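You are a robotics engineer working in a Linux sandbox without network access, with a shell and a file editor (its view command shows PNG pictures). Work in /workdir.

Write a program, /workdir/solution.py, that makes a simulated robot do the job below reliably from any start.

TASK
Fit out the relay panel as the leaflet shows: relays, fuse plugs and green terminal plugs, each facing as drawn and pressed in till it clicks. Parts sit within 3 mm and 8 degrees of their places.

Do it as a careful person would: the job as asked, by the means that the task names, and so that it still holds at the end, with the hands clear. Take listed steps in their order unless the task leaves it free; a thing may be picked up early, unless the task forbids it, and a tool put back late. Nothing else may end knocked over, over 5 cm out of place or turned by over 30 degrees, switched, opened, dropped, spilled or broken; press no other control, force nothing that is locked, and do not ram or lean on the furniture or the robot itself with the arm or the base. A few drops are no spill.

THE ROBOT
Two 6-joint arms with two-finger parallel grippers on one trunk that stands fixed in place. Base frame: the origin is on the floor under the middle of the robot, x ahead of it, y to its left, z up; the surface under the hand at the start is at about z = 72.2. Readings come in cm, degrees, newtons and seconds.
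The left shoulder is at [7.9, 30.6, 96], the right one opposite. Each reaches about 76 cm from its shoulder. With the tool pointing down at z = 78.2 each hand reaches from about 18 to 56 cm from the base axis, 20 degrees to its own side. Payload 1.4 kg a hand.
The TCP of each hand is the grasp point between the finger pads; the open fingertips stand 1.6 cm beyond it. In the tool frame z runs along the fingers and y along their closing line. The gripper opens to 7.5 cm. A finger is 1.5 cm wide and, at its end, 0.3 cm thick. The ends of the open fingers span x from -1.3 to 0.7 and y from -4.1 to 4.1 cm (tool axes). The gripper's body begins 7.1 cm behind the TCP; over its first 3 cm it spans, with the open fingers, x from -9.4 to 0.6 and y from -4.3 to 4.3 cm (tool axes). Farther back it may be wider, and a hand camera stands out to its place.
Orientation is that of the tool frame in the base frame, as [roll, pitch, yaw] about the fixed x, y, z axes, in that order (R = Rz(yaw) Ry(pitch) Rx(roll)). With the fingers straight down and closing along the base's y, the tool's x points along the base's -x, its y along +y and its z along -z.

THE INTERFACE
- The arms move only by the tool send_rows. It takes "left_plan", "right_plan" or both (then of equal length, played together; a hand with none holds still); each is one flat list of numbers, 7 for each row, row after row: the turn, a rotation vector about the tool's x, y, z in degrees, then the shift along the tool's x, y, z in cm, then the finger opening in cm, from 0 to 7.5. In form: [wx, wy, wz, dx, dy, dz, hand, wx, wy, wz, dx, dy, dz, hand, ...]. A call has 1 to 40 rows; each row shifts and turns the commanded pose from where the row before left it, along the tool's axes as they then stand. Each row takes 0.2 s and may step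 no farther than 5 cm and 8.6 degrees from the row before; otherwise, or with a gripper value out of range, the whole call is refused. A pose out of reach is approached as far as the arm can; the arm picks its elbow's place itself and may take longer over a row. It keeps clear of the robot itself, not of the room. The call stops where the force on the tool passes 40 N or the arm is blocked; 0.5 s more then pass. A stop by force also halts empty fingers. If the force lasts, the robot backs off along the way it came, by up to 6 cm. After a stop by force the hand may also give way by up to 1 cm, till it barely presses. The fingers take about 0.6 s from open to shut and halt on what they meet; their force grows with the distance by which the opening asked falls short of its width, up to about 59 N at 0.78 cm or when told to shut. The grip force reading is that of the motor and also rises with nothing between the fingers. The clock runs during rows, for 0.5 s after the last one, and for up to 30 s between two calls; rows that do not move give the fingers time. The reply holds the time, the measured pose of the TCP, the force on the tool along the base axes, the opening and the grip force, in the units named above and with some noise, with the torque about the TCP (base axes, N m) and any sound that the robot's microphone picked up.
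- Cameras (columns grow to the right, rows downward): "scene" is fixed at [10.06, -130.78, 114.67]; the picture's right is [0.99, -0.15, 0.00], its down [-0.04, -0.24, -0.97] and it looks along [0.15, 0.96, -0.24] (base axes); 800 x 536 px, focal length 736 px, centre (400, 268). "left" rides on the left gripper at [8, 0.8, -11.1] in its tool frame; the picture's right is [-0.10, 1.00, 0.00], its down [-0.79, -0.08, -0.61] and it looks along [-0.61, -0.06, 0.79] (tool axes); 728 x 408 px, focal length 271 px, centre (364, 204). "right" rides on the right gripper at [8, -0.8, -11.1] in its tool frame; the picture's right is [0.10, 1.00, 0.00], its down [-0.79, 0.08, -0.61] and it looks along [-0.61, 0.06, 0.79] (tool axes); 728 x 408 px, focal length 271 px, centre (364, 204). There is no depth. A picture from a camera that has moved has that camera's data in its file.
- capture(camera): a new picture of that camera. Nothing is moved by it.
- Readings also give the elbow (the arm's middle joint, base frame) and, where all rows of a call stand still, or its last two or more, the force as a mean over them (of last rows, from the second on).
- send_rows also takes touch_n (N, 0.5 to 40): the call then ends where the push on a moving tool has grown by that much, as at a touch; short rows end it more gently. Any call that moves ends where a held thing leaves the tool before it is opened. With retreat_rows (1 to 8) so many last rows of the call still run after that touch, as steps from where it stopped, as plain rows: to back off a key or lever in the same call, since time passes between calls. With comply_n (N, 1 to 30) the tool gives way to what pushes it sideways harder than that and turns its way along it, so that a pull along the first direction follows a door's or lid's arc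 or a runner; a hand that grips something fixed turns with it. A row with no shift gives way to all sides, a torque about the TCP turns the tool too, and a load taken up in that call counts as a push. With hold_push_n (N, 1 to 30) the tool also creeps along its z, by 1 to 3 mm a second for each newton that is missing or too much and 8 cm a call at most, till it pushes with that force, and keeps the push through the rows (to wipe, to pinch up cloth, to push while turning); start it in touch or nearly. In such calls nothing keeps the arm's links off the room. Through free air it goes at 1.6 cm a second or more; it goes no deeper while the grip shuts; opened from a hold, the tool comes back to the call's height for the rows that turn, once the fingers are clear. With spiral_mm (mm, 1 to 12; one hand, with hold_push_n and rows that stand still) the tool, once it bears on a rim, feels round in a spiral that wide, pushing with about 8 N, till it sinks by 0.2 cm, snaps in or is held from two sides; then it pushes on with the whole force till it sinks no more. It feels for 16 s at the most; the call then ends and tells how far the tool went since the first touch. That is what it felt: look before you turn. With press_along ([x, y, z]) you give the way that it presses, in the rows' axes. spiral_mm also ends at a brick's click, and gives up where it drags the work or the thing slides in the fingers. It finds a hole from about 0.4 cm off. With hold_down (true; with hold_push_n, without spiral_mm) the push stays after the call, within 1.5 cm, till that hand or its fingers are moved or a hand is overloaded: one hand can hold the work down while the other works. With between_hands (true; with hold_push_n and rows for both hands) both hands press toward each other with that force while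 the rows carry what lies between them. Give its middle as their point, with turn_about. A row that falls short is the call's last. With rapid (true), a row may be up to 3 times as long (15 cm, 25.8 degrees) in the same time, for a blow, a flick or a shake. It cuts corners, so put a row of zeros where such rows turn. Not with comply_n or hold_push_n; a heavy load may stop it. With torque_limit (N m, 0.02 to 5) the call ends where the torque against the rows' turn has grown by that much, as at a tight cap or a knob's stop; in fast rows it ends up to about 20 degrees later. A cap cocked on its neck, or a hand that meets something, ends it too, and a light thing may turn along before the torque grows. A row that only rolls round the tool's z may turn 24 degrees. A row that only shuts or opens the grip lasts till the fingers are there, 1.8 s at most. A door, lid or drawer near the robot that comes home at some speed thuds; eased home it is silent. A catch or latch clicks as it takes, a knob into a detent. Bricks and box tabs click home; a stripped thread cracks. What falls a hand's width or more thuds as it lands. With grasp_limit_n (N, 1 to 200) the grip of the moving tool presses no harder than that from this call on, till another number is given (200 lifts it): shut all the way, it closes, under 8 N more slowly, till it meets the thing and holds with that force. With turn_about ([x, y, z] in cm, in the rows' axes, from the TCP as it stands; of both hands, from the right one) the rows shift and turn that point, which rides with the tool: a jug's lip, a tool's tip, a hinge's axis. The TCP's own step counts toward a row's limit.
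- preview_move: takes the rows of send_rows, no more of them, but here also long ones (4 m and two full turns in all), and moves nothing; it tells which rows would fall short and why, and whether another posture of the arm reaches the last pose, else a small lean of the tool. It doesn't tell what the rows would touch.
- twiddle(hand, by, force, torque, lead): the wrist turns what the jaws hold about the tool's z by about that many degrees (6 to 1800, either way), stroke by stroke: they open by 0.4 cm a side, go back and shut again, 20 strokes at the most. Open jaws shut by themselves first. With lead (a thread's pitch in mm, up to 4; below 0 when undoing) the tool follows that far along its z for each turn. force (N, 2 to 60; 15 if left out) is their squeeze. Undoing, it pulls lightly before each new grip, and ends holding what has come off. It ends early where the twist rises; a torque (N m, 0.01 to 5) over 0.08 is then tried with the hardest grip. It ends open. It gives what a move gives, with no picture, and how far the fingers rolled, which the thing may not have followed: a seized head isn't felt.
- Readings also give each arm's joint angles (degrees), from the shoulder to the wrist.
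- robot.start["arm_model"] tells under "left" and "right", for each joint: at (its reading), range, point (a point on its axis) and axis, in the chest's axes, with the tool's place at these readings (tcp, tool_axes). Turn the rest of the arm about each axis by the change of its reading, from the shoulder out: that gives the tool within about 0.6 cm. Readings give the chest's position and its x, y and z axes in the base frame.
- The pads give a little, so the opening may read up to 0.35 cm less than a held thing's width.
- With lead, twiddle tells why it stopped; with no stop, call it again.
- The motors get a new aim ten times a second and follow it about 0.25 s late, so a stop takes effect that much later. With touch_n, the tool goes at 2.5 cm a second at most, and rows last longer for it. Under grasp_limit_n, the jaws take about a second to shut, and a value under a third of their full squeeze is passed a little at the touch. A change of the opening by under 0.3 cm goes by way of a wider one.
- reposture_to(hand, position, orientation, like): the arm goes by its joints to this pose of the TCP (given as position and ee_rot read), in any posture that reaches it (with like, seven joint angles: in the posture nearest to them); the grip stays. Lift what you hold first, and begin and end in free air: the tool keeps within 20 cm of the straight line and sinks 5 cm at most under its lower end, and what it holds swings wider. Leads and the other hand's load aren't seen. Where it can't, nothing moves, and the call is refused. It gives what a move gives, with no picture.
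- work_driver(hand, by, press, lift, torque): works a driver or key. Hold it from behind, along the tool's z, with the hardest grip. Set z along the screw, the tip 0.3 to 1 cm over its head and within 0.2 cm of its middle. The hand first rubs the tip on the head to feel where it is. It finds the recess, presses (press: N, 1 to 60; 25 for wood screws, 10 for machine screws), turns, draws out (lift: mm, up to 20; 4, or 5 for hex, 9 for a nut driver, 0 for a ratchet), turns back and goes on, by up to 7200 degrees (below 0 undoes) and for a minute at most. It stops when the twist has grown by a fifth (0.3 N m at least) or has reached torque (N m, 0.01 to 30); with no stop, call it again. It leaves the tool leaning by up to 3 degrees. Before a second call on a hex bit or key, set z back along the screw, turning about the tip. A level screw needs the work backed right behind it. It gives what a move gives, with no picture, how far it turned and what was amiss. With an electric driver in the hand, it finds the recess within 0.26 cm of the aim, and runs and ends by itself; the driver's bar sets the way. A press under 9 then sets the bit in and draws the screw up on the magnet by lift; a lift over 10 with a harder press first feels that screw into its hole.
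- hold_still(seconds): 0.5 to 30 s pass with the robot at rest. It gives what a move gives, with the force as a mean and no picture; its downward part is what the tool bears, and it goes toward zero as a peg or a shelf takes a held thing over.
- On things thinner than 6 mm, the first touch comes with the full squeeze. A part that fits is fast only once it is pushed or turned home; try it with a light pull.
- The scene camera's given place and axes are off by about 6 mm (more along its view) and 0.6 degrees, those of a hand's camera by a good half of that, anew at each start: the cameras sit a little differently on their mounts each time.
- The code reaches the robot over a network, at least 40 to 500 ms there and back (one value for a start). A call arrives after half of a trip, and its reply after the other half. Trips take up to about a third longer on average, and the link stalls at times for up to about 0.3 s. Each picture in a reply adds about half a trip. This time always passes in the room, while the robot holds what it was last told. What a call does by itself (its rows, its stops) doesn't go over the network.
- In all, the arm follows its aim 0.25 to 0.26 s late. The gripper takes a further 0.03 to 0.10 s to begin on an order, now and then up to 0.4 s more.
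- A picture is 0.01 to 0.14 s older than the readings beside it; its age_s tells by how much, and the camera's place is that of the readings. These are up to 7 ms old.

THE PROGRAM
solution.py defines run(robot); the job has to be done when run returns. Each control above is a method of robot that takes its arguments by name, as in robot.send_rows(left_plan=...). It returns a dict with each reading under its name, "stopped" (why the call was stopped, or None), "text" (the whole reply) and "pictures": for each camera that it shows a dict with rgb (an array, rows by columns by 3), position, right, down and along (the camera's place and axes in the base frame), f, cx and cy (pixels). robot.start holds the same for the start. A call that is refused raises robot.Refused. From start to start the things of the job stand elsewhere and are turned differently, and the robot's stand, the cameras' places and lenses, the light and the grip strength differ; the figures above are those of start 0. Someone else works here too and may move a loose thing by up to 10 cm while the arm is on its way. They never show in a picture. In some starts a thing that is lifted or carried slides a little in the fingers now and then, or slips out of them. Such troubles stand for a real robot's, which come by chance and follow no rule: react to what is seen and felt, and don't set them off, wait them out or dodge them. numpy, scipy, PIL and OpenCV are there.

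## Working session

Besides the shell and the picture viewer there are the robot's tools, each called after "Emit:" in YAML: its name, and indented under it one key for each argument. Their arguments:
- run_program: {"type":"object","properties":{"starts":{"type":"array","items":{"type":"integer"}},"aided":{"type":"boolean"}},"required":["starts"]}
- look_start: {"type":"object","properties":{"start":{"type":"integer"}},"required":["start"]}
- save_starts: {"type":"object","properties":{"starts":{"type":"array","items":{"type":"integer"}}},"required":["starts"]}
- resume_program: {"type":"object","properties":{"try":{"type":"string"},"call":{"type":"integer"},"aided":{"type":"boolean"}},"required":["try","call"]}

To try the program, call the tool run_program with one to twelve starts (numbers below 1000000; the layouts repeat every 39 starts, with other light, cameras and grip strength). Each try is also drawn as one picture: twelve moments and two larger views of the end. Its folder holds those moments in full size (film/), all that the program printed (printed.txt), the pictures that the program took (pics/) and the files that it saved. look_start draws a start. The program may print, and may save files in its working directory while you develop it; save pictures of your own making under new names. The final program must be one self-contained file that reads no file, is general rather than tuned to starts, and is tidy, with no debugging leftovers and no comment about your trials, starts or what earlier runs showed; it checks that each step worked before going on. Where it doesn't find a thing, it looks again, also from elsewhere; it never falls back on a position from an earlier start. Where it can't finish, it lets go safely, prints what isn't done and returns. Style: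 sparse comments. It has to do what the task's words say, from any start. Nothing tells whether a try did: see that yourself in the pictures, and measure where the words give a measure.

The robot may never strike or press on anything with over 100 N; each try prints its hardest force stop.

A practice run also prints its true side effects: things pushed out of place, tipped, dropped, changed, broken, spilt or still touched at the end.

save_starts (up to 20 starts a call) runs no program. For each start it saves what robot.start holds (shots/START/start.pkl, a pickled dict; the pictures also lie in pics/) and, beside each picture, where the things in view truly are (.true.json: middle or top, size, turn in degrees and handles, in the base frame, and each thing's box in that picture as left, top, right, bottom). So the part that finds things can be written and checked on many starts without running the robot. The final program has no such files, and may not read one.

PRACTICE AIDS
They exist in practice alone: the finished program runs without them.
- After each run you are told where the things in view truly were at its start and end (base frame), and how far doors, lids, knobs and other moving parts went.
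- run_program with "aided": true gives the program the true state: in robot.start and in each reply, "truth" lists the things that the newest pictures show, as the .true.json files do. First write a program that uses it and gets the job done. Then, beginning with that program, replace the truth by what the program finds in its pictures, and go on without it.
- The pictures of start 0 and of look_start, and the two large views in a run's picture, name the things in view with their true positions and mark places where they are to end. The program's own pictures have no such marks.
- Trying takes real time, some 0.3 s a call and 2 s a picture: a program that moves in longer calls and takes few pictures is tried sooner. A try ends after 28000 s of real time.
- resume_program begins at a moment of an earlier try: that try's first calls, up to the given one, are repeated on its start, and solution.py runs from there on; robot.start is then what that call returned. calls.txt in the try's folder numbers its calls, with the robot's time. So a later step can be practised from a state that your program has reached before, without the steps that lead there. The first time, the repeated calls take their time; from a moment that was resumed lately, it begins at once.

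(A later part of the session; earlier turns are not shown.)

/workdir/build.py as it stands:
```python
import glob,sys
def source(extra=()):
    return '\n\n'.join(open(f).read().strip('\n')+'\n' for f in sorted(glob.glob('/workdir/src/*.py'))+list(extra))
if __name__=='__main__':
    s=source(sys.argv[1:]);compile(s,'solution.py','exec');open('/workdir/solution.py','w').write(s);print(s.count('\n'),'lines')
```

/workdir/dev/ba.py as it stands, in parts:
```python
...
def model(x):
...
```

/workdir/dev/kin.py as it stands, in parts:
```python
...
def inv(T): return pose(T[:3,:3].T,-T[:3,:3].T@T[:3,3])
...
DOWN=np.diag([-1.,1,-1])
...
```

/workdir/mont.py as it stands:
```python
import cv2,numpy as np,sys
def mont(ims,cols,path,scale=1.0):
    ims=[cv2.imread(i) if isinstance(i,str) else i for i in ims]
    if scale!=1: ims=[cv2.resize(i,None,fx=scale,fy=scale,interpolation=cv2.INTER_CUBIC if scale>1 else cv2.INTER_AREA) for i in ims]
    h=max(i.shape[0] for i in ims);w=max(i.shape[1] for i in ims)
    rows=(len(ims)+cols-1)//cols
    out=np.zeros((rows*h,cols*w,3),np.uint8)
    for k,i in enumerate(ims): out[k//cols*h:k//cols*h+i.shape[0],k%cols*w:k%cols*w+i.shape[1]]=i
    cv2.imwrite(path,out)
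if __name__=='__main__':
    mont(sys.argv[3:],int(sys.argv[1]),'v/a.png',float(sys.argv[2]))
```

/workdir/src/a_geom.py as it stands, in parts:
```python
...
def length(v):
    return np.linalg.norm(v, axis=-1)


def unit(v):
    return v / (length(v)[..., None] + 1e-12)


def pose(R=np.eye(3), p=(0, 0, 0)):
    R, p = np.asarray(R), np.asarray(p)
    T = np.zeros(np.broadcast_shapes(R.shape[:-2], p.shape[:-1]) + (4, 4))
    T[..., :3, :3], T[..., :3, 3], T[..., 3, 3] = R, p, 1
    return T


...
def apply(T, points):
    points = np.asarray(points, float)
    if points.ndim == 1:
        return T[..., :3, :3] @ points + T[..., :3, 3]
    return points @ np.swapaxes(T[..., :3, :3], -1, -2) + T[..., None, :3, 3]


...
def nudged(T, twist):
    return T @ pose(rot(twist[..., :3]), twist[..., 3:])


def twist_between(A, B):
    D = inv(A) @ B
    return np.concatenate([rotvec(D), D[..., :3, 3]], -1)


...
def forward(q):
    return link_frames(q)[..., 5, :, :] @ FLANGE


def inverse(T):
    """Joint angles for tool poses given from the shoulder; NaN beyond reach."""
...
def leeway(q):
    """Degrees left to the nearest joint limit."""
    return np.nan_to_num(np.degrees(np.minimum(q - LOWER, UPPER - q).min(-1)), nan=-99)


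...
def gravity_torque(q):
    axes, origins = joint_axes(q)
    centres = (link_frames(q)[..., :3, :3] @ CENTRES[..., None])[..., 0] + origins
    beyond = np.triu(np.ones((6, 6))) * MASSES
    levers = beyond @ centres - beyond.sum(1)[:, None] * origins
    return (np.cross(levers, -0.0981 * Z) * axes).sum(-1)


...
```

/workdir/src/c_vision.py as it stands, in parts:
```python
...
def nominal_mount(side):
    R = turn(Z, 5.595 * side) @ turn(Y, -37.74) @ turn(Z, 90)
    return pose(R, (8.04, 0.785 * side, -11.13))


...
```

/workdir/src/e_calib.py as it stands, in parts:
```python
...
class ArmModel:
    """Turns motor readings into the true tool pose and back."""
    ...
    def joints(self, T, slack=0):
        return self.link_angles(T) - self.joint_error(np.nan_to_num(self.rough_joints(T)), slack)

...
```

View /workdir/v/a.png

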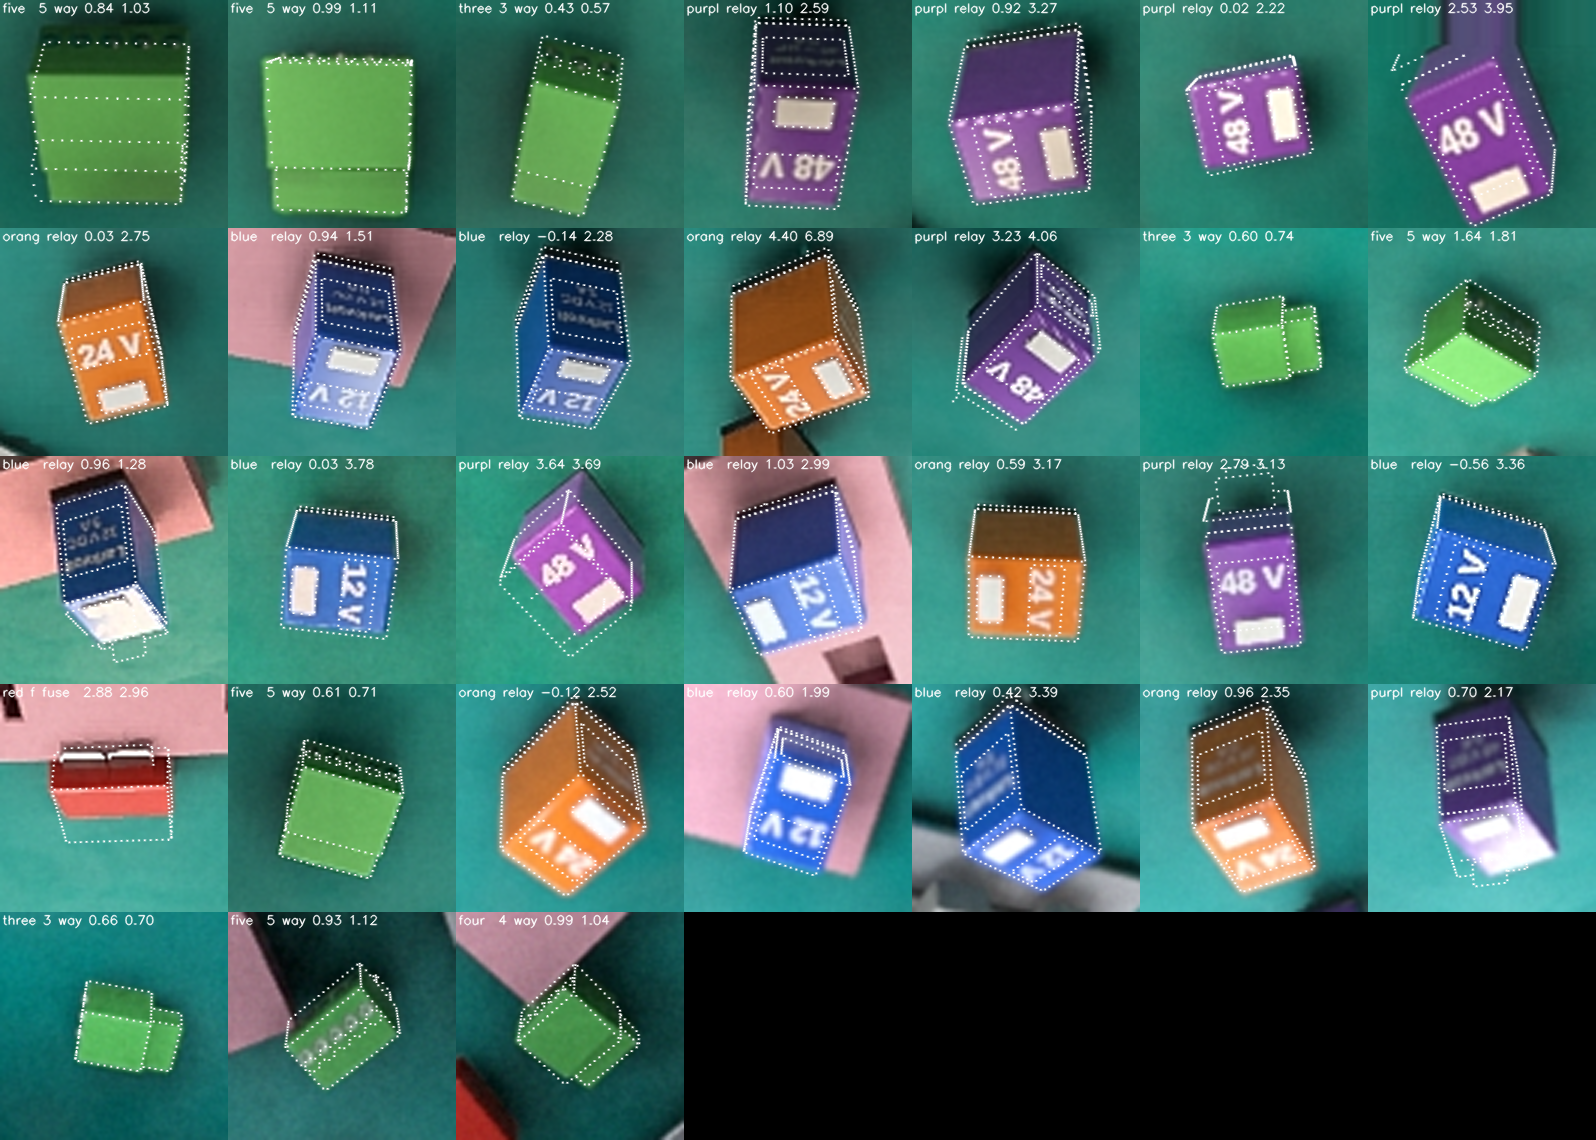

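```bash
cd /workdir && cat > src/f_arm.py <<'E'
# ---------------------------------------------------------------- driving an arm

class Trouble(Exception):
    """A step did not work; the caller looks again and tries anew."""


def friction(q):
    """How far each joint trails its command."""
    load = np.abs(gravity_torque(q))
    return np.radians([0.22, 0.2, 0.2, 0.6, 0.63, 0.6] + load * [0, 0.12, 0.1, 0.15, 0.15, 0])


class Arm:
    def __init__(self, robot, name):
        self.robot, self.name, self.side = robot, name, SIDES[name]
        self.model = ArmModel(np.round(robot.start["chest position"], 1) + (6, 30 * self.side, 0))
        self.mount = nominal_mount(self.side)
        self.q, self.slack = np.zeros(6), np.zeros(6)
        self.read(robot.start)
        self.aim, self.grip = self.q.copy(), min(self.opening, 7.5)
        self.extra_lag = np.zeros((2, 6))
        self.held = None

    @property
    def tool(self):
        return self.model.tool(self.q, self.slack)

    def read(self, reply):
        R = Rotation.from_euler("xyz", reply[self.name + "_ee_rot"], degrees=True).as_matrix()
        q = inverse(pose(R, np.array(reply[self.name + "_position"]) - self.model.shoulder))
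        a = reply[self.name + "_joint angles"]
        coarse = np.radians([-self.side * a[0], a[1], a[3] - 90, a[4], self.side * (a[5] - 90), -self.side * a[6]])
        if not np.abs(q - coarse).max() < 0.03:
            q = coarse
        self.slack = np.clip(self.slack + np.degrees(q - self.q) / 0.25, -1, 1)
        self.q, self.opening = q, reply[self.name + "_width"]
        self.force = np.array(reply.get(self.name + "_mean force", reply[self.name + "_force"]))

    def rows(self, aims):
        """Plan rows that lead the command through these joint angles."""
        rows = []
        for a, b in zip([self.aim, *aims], aims):
            for count in range(1, 200):
                T = forward(np.linspace(a, b, count + 1))
                steps = twist_between(T[:-1], T[1:])
                if length(steps[:, 3:]).max() < 4.5 and length(steps[:, :3]).max() < 0.145:
                    break
            rows += [[*np.degrees(step[:3]), *step[3:], self.grip] for step in steps]
        return np.array(rows)

    def send(self, aims, still=0, **options):
        """Plays the command through these joint angles; tells whether it got to the end."""
        rows = self.rows([*aims, *[aims[-1]] * still])
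        self.aim = np.array(aims[-1])
        for k in range(0, len(rows), 40):
            self.reply = self.robot.send_rows(**{self.name + "_plan": rows[k:k + 40].ravel().tolist()}, **options)
            self.read(self.reply)
            if self.reply["stopped"] or "out of reach" in self.reply["text"]:
                self.aim = self.q.copy()
                return False
        return True

    def lag(self, q, direction):
        return direction * friction(q) + np.where(direction > 0, *self.extra_lag)

    def follow(self, path, still=1, **options):
        """Leads the joints through these angles, commanding as far ahead as their friction needs."""
        aims, last, lag = [], self.q, self.aim - self.q
        for q in path:
            moving = np.abs(q - last) > 1e-4
            lag = np.where(moving, self.lag(q, np.sign(q - last)), lag)
            aims.append(np.clip(q + lag, LOWER - 0.02, UPPER + 0.02))
            last = q
        return self.send(aims, still, **options)

    def line(self, T, step=1.0):
        """Joint angles along the straight way to a tool pose."""
        start = self.tool
        twist = twist_between(start, T)
        count = int(max(length(twist[3:]) / step, length(twist[:3]) / 0.08)) + 1
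        poses = nudged(start, np.linspace(0, twist, count + 1))
        path = self.model.joints(poses, self.slack)
        if leeway(path[1:]).min() < -1:
            raise Trouble("out of reach")
        slack = np.clip(self.slack + np.degrees(path - path[0]) / 0.12, -1, 1)
        return self.model.joints(poses, slack)[1:]

    def set_grip(self, width, rows=2):
        self.grip = float(np.clip(width, 0, 7.5))
        self.send([self.aim] * rows)
E
cat > dev/t1.py <<'E'
def run(robot):
    np.set_printoptions(precision=2,suppress=True,linewidth=170)
    A,B=Arm(robot,'right'),Arm(robot,'left')
    for a in (A,B):
        q=inverse(pose(DOWN,np.array([30,30*a.side,97])-a.model.shoulder));T=forward(q)
        r=robot.reposture_to(hand=a.name,position=(T[:3,3]+a.model.shoulder).tolist(),orientation=Rotation.from_matrix(T[:3,:3]).as_euler('xyz',degrees=True).tolist())
        print(r['text'][:300],[k for k in r if 'left' not in k and 'right' not in k]);a.read(r);a.aim=q;print(np.degrees(q-a.q))
        for s in (1,-1,1,-1):
            a.send(list(np.linspace(a.aim,q+s*.06,4)),2);print(s,np.degrees(a.aim-a.q))
    def G(y,z,p): return pose(np.c_[np.cross(y,z),y,z],p)
    Ga=G(-X,-Y,(0,1.05,.1));assert Ga[2,0]>.9
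    rng=np.random.default_rng(0)
    for yb in (Y,-Y):
        Gb=G(yb,-Z,(0,0,2.6))
        P=pose(Rotation.random(60000,random_state=1).as_matrix(),rng.uniform((26,-10,84),(40,10,92),(60000,3)))
        qa,qb=A.model.joints(P@Ga),B.model.joints(P@Gb)
        sc=np.minimum(leeway(qa),leeway(qb));sc[np.minimum(apply(P@Ga,(8,0,-12))[:,2],apply(P@Gb,(8,0,-12))[:,2])<84]=-99
        k=sc.argmax();print('best',sc[k],(sc>10).sum(),P[k][:3],np.degrees(qa[k]),np.degrees(qb[k]));P=P[k]
        A.grip=2;B.grip=3.2
        B.follow([B.model.joints(P@Gb@pose(p=(0,0,-8)))]);print(A.follow([qa[k]]))
        for d in (6,4,3,2,1.5,1,.5,0):
            path=B.line(P@Gb@pose(p=(0,0,-d)))
            pr=robot.preview_move(left_plan=B.rows(path).ravel().tolist());print(d,pr['text'][:300])
            ok=B.follow(path);print(ok,B.reply['stopped'],[l for l in B.reply['text'].split('\n') if 'reach' in l],(inv(P)@B.tool)[:3,3],B.force)
            if d in(3,0):robot.capture(camera='left');robot.capture(camera='right');robot.capture(camera='scene')
        B.follow(B.line(P@Gb@pose(p=(0,0,-8))))
        for a in (A,B):a.follow([a.model.joints(pose(DOWN,(30,30*a.side,97)))])
E
python3 build.py dev/t1.py
```

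```text
893 lines
```

Emit:
run_program:
  starts: [9]

```text
start 9: the program ran to its end; ended at 69 s after 64 calls; force stops 0; side effects: none; picture: runs/007_start9/film.png
truly, at the start (base frame, cm): relay panel middle [49.5, 2.0, 74.2], turned -90.0 degrees; orange relay middle [62.2, 17.7, 74.4], turned -80.0 degrees; blue relay middle [41.8, 44.7, 75.1], turned -85.0 degrees; blue relay middle [32.9, 20.9, 74.4], turned 8.0 degrees; orange relay middle [37.8, 17.2, 74.4], turned 153.0 degrees; purple relay middle [56.9, 25.1, 74.4], turned 78.0 degrees; red fuse plug middle [49.7, -37.6, 72.8], turned -4.0 degrees; yellow fuse plug middle [33.8, 11.2, 72.8], turned -16.0 degrees; three way terminal plug middle [36.5, -16.8, 73.0], turned 162.0 degrees; five way terminal plug middle [35.6, -0.2, 73.0], turned 88.0 degrees; four way terminal plug middle [36.6, -14.3, 73.0], turned 82.0 degrees; plug strip middle [42.5, -24.5, 72.9], turned -90.0 degrees; relay strip middle [42.7, 34.3, 72.9], turned -85.0 degrees; fuse strip middle [53.5, -21.5, 72.9], turned -90.0 degrees; leaflet middle [74.3, -7.8, 85.5], turned -103.0 degrees
truly, at the end (base frame, cm): relay panel middle [49.5, 2.0, 74.2], turned -90.0 degrees; orange relay middle [62.2, 17.7, 74.4], turned -80.0 degrees; blue relay middle [32.9, 20.9, 74.4], turned 8.0 degrees; orange relay middle [37.8, 17.2, 74.4], turned 153.0 degrees; purple relay middle [56.9, 25.1, 74.4], turned 78.0 degrees; red fuse plug middle [49.7, -37.6, 72.8], turned -4.0 degrees; yellow fuse plug middle [33.8, 11.2, 72.8], turned -16.0 degrees; three way terminal plug middle [36.5, -16.8, 73.0], turned 162.0 degrees; five way terminal plug middle [35.6, -0.2, 73.0], turned 88.0 degrees;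 four way terminal plug middle [36.6, -14.3, 73.0], turned 82.0 degrees; relay strip middle [42.7, 34.3, 72.9], turned -85.0 degrees; plug strip middle [42.5, -24.5, 72.9], turned -90.0 degrees; fuse strip middle [53.5, -21.5, 72.9], turned -90.0 degrees
0, 23.6, 0.0, 83.0, 72.7, 90.2, -34.4]
left_elbow: [16.31, 37.18, 120.21]
right_position: [3 ['stopped', 'text', 'clock', 'chest position', 'chest axes', 'pictures']
[-0.15 -0.17  0.83  0.24  0.13 -2.15]
1 [0.22 0.54 0.6  0.81 0.68 0.35]
-1 [-0.4  -0.55 -1.06 -0.75 -0.53 -0.62]
1 [0.15 0.34 0.7  0.7  0.59 0.48]
-1 [-0.34 -0.56 -0.84 -0.96 -0.63 -0.56]
clock: 9.5
left_position: [30.19, 30.08, 97.06]
left_ee_rot: [-179.6, 0.0, 177.9]
left_force: [3.1, -0.1, 1.0]
left_moment: [0.0, 0.01, -0.06]
left_width: 7.51
left_gripper_force: 0.0
left_joint angles: [-0.1, 3.1, 0.0, 103.6, 73.3, 89.6, -2.1]
left_elbow: [9.41, 30.0, 122.4]
right_position: [31.98, ['stopped', 'text', 'clock', 'chest position', 'chest axes', 'pictures']
[-0.07 -0.41  0.57 -0.17  0.4  -2.17]
1 [0.11 0.69 0.6  0.46 0.74 0.15]
-1 [ 0.01 -0.94 -0.42 -0.61 -0.88 -0.42]
1 [0.56 0.53 0.72 0.39 0.7  0.59]
-1 [ 0.2  -0.99 -0.54 -0.32 -0.92 -0.13]
best 38.39873317201444 620 [[-0.65  0.33 -0.68 27.01]
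 [-0.7  -0.61  0.37 -3.92]
 [-0.29  0.72  0.63 90.47]] [24.74 21.07 22.98 49.6  43.66 59.89] [-80.42   7.53  42.85   2.06  37.62  73.5 ]
True
6 every row is in reach
True None [] [-0.12 -0.1   8.54] [-2.1 -0.7  2.4]
4 every row is in reach
True None [] [-0.06 -0.05  6.66] [-1.  -0.4  3.5]
3 every row is in reach
True None [] [-0.06 -0.12  5.54] [-0.9  0.5  2.3]
2 every row is in reach
True None [] [-0.01 -0.26  4.56] [-1.2  5.2 -0.6]
1.5 every row is in reach
True None [] [-0.03 -0.16  4.03] [-0.7  0.   3. ]
1 every row is in reach
True None [] [ 0.   -0.28  3.57] [-0.2  5.1 -0.2]
0.5 every row is in reach
True None [] [ 0.12 -0.26  3.04] [-2.3  4.7  0. ]
0 every row is in reach
True None [] [-0.   -0.25  2.73] [-2.   6.2  2.6]
best 44.52498308827549 818 [[-0.88  0.13 -0.45 38.53]
 [-0.43 -0.59  0.68 -8.23]
 [-0.18  0.79  0.58 84.51]] [12.82 34.31 14.14 41.08 37.42 73.48] [-40.    25.94  36.26 -25.6  -13.29 -67.51]
True
6 every row is in reach
True None [] [ 0.1  -0.16  8.47] [-4.7  3.8  2.2]
4 every row is in reach
True None [] [ 0.08 -0.16  6.45] [-3.3  3.   2.1]
3 every row is in reach
True None [] [ 0.07 -0.35  5.45] [-3.9  3.4  2.2]
2 every row is in reach
True None [] [ 0.02 -0.28  4.51] [-3.1  4.3  2. ]
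1.5 every row is in reach
True None [] [ 0.17 -0.14  4.02] [-5.4  3.7  2.6]
1 every row is in reach
True None [] [ 0.1  -0.29  3.47] [-3.7  4.6  2.2]
0.5 every row is in reach
True None [] [ 0.04 -0.26  3.06] [-3.9  4.1  1.7]
0 every row is in reach
True None [] [ 0.14 -0.25  2.5 ] [-3.7  3.9  2.2]
```

```bash
cd /workdir && ls runs/007_start9/pics/*.png | sed -n '7,9p;13,15p' | xargs python3 mont.py 3 0.66
```

```text
(no output)
```

View /workdir/v/a.png

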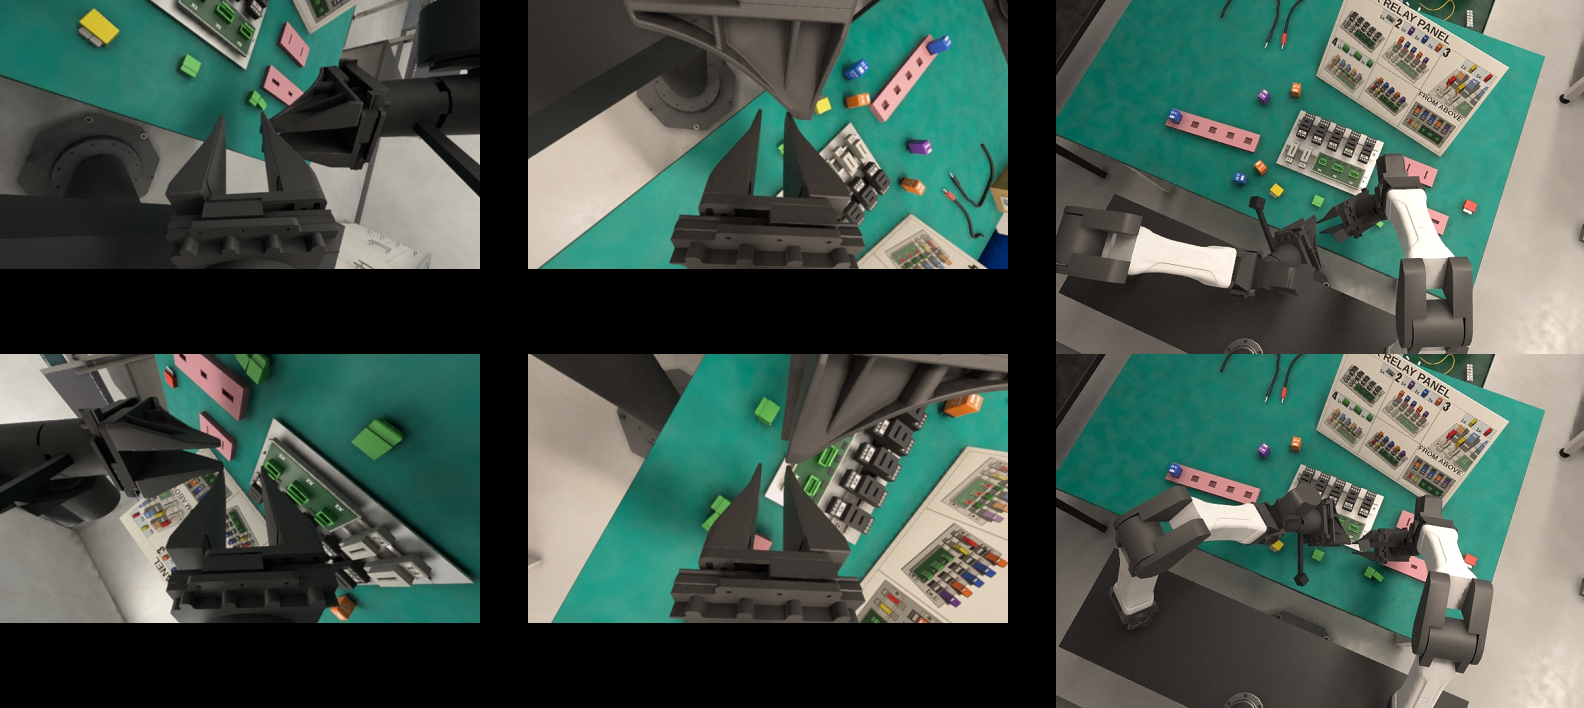

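```bash
cd /workdir && cat > dev/t1.py <<'E'
def run(robot):
    np.set_printoptions(precision=2,suppress=True,linewidth=170)
    A,B=Arm(robot,'right'),Arm(robot,'left')
    for a in (A,B):a.follow([a.model.joints(pose(DOWN,(30,30*a.side,97)))])
    def G(y,z,p): return pose(np.c_[np.cross(y,z),y,z],p)
    def pv(a,path):
        pr=robot.preview_move(**{a.name+'_plan':a.rows(path).ravel().tolist()});return pr['text'][:130].replace('\n',' ')
    for z in (76,80,84):
        path=[B.model.joints(pose(DOWN,(x,8,z))) for x in np.arange(30,10,-1)];print(z,len(B.rows(path[:1])),pv(B,path))
    Ga=G(-X,-Y,(0,1.05,.1))
    rng=np.random.default_rng(0)
    for yb in (Y,-Y):
        Gb=G(yb,-Z,(0,0,2.6))
        P=pose(Rotation.random(60000,random_state=1).as_matrix(),rng.uniform((26,-10,84),(40,10,92),(60000,3)))
        qa,qb=A.model.joints(P@Ga),B.model.joints(P@Gb)
        sc=np.minimum(leeway(qa),leeway(qb));sc[np.minimum(apply(P@Ga,(8,0,-12))[:,2],apply(P@Gb,(8,0,-12))[:,2])<84]=-99
        k=sc.argmax();P=P[k]
        A.grip=2;B.grip=3.2
        B.follow([B.model.joints(P@Gb@pose(p=(0,0,-8)))]);print(A.follow([qa[k]]))
        B.follow(B.line(P@Gb@pose(p=(0,0,-3))))
        for d in (-Z,Y,X,-X,unit(Y-Z),unit(Y+Z)):
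            path=[B.model.joints(P@pose(p=d*t)@Gb) for t in np.arange(0,12,.5)]
            print(d,pv(B,path))
        B.follow(B.line(P@Gb@pose(p=(0,0,-8))))
        for a in (A,B):a.follow([a.model.joints(pose(DOWN,(30,30*a.side,97)))])
E
python3 build.py dev/t1.py
```

```text
891 lines
```

Emit:
run_program:
  starts: [9,4]

```text
start 9: the program ran to its end; ended at 40 s after 29 calls; force stops 0; side effects: none; picture: runs/008_start9/film.png
truly, at the start (base frame, cm): relay panel middle [49.5, 2.0, 74.2], turned -90.0 degrees; orange relay middle [62.2, 17.7, 74.4], turned -80.0 degrees; blue relay middle [41.8, 44.7, 75.1], turned -85.0 degrees; blue relay middle [32.9, 20.9, 74.4], turned 8.0 degrees; orange relay middle [37.8, 17.2, 74.4], turned 153.0 degrees; purple relay middle [56.9, 25.1, 74.4], turned 78.0 degrees; red fuse plug middle [49.7, -37.6, 72.8], turned -4.0 degrees; yellow fuse plug middle [33.8, 11.2, 72.8], turned -16.0 degrees; three way terminal plug middle [36.5, -16.8, 73.0], turned 162.0 degrees; five way terminal plug middle [35.6, -0.2, 73.0], turned 88.0 degrees; four way terminal plug middle [36.6, -14.3, 73.0], turned 82.0 degrees; plug strip middle [42.5, -24.5, 72.9], turned -90.0 degrees; relay strip middle [42.7, 34.3, 72.9], turned -85.0 degrees; fuse strip middle [53.5, -21.5, 72.9], turned -90.0 degrees; leaflet middle [74.3, -7.8, 85.5], turned -103.0 degrees
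truly, at the end (base frame, cm): relay panel middle [49.5, 2.0, 74.2], turned -90.0 degrees; orange relay middle [62.2, 17.7, 74.4], turned -80.0 degrees; blue relay middle [41.8, 44.7, 75.1], turned -85.0 degrees; blue relay middle [32.9, 20.9, 74.4], turned 8.0 degrees; orange relay middle [37.8, 17.2, 74.4], turned 153.0 degrees; purple relay middle [56.9, 25.1, 74.4], turned 78.0 degrees; red fuse plug middle [49.7, -37.6, 72.8], turned -4.0 degrees; yellow fuse plug middle [33.8, 11.2, 72.8], turned -16.0 degrees; three way terminal plug middle [36.5, -16.8, 73.0], turned 162.0 degrees; five way terminal plug middle [35.6, -0.2, 73.0], turned 88.0 degrees; four way terminal plug middle [36.6, -14.3, 73.0], turned 82.0 degrees; relay strip middle [42.7, 34.3, 72.9], turned -85.0 degrees; plug strip middle [42.5, -24.5, 72.9], turned -90.0 degrees; fuse strip middle [53.5, -21.5, 72.9], turned -90.0 degrees
76 8 left hand would fall short: row 22, 23, 24, 25, 26, 27 (row 22: the arm would meet the robot's body; short by 1.0 cm and 0.0 degre
80 7 left hand would fall short: row 21, 22, 23, 24, 25, 26 (row 21: the arm would meet the robot's body; short by 1.0 cm and 0.0 degre
84 7 left hand would fall short: row 21, 22, 23, 24, 25, 26 (row 21: the arm would meet the robot's body; short by 1.0 cm and 0.0 degre
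True
[-0. -0. -1.] every row is in reach
[0. 1. 0.] every row is in reach
[1. 0. 0.] every row is in reach
[-1. -0. -0.] every row is in reach
[ 0.    0.71 -0.71] every row is in reach
[0.   0.71 0.71] every row is in reach
True
[-0. -0. -1.] every row is in reach
[0. 1. 0.] every row is in reach
[1. 0. 0.] every row is in reach
[-1. -0. -0.] every row is in reach
[ 0.    0.71 -0.71] every row is in reach
[0.   0.71 0.71] every row is in reach

start 4: the program ran to its end; ended at 38 s after 29 calls; force stops 0; side effects: none; picture: runs/008_start4/film.png
truly, at the start (base frame, cm): relay panel middle [48.0, -6.0, 74.2], turned -92.0 degrees; orange relay middle [32.5, -7.5, 74.4], turned 165.0 degrees; blue relay middle [44.9, 35.8, 75.1], turned -85.0 degrees; blue relay middle [29.9, 7.1, 74.4], turned 28.0 degrees; orange relay middle [54.0, 17.3, 74.4], turned -140.0 degrees; purple relay middle [30.7, 0.2, 74.4], turned -73.0 degrees; red fuse plug middle [66.1, -34.3, 72.8], turned 46.0 degrees; yellow fuse plug middle [34.9, -28.5, 72.8], turned 108.0 degrees; three way terminal plug middle [49.9, -21.8, 73.0], turned 153.0 degrees; five way terminal plug middle [47.3, -44.9, 73.0], turned -172.0 degrees; four way terminal plug middle [57.4, -23.2, 73.0], turned -24.0 degrees; plug strip middle [42.5, -34.5, 72.9], turned -90.0 degrees; relay strip middle [45.7, 25.4, 72.9], turned -85.0 degrees; fuse strip middle [53.5, -31.5, 72.9], turned -90.0 degrees
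truly, at the end (base frame, cm): relay panel middle [48.0, -6.0, 74.2], turned -92.0 degrees; orange relay middle [32.5, -7.5, 74.4], turned 165.0 degrees; blue relay middle [44.9, 35.8, 75.1], turned -85.0 degrees; blue relay middle [29.9, 7.1, 74.4], turned 28.0 degrees; orange relay middle [54.0, 17.3, 74.4], turned -140.0 degrees; purple relay middle [30.7, 0.2, 74.4], turned -73.0 degrees; red fuse plug middle [66.1, -34.3, 72.8], turned 46.0 degrees; yellow fuse plug middle [34.9, -28.5, 72.8], turned 108.0 degrees; three way terminal plug middle [49.9, -21.8, 73.0], turned 153.0 degrees; five way terminal plug middle [47.3, -44.9, 73.0], turned -172.0 degrees; four way terminal plug middle [57.4, -23.2, 73.0], turned -24.0 degrees; plug strip middle [42.5, -34.5, 72.9], turned -90.0 degrees; relay strip middle [45.7, 25.4, 72.9], turned -85.0 degrees; fuse strip middle [53.5, -31.5, 72.9], turned -90.0 degrees
76 8 left hand would fall short: row 22, 23, 24, 25, 26, 27 (row 22: the arm would meet the robot's body; short by 1.0 cm and 0.0 degre
80 7 left hand would fall short: row 21, 22, 23, 24, 25, 26 (row 21: the arm would meet the robot's body; short by 1.0 cm and 0.0 degre
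84 7 left hand would fall short: row 21, 22, 23, 24, 25, 26 (row 21: the arm would meet the robot's body; short by 1.0 cm and 0.0 degre
True
[-0. -0. -1.] every row is in reach
[0. 1. 0.] every row is in reach
[1. 0. 0.] every row is in reach
[-1. -0. -0.] every row is in reach
[ 0.    0.71 -0.71] every row is in reach
[0.   0.71 0.71] every row is in reach
True
[-0. -0. -1.] every row is in reach
[0. 1. 0.] every row is in reach
[1. 0. 0.] every row is in reach
[-1. -0. -0.] every row is in reach
[ 0.    0.71 -0.71] every row is in reach
[0.   0.71 0.71] every row is in reach
```

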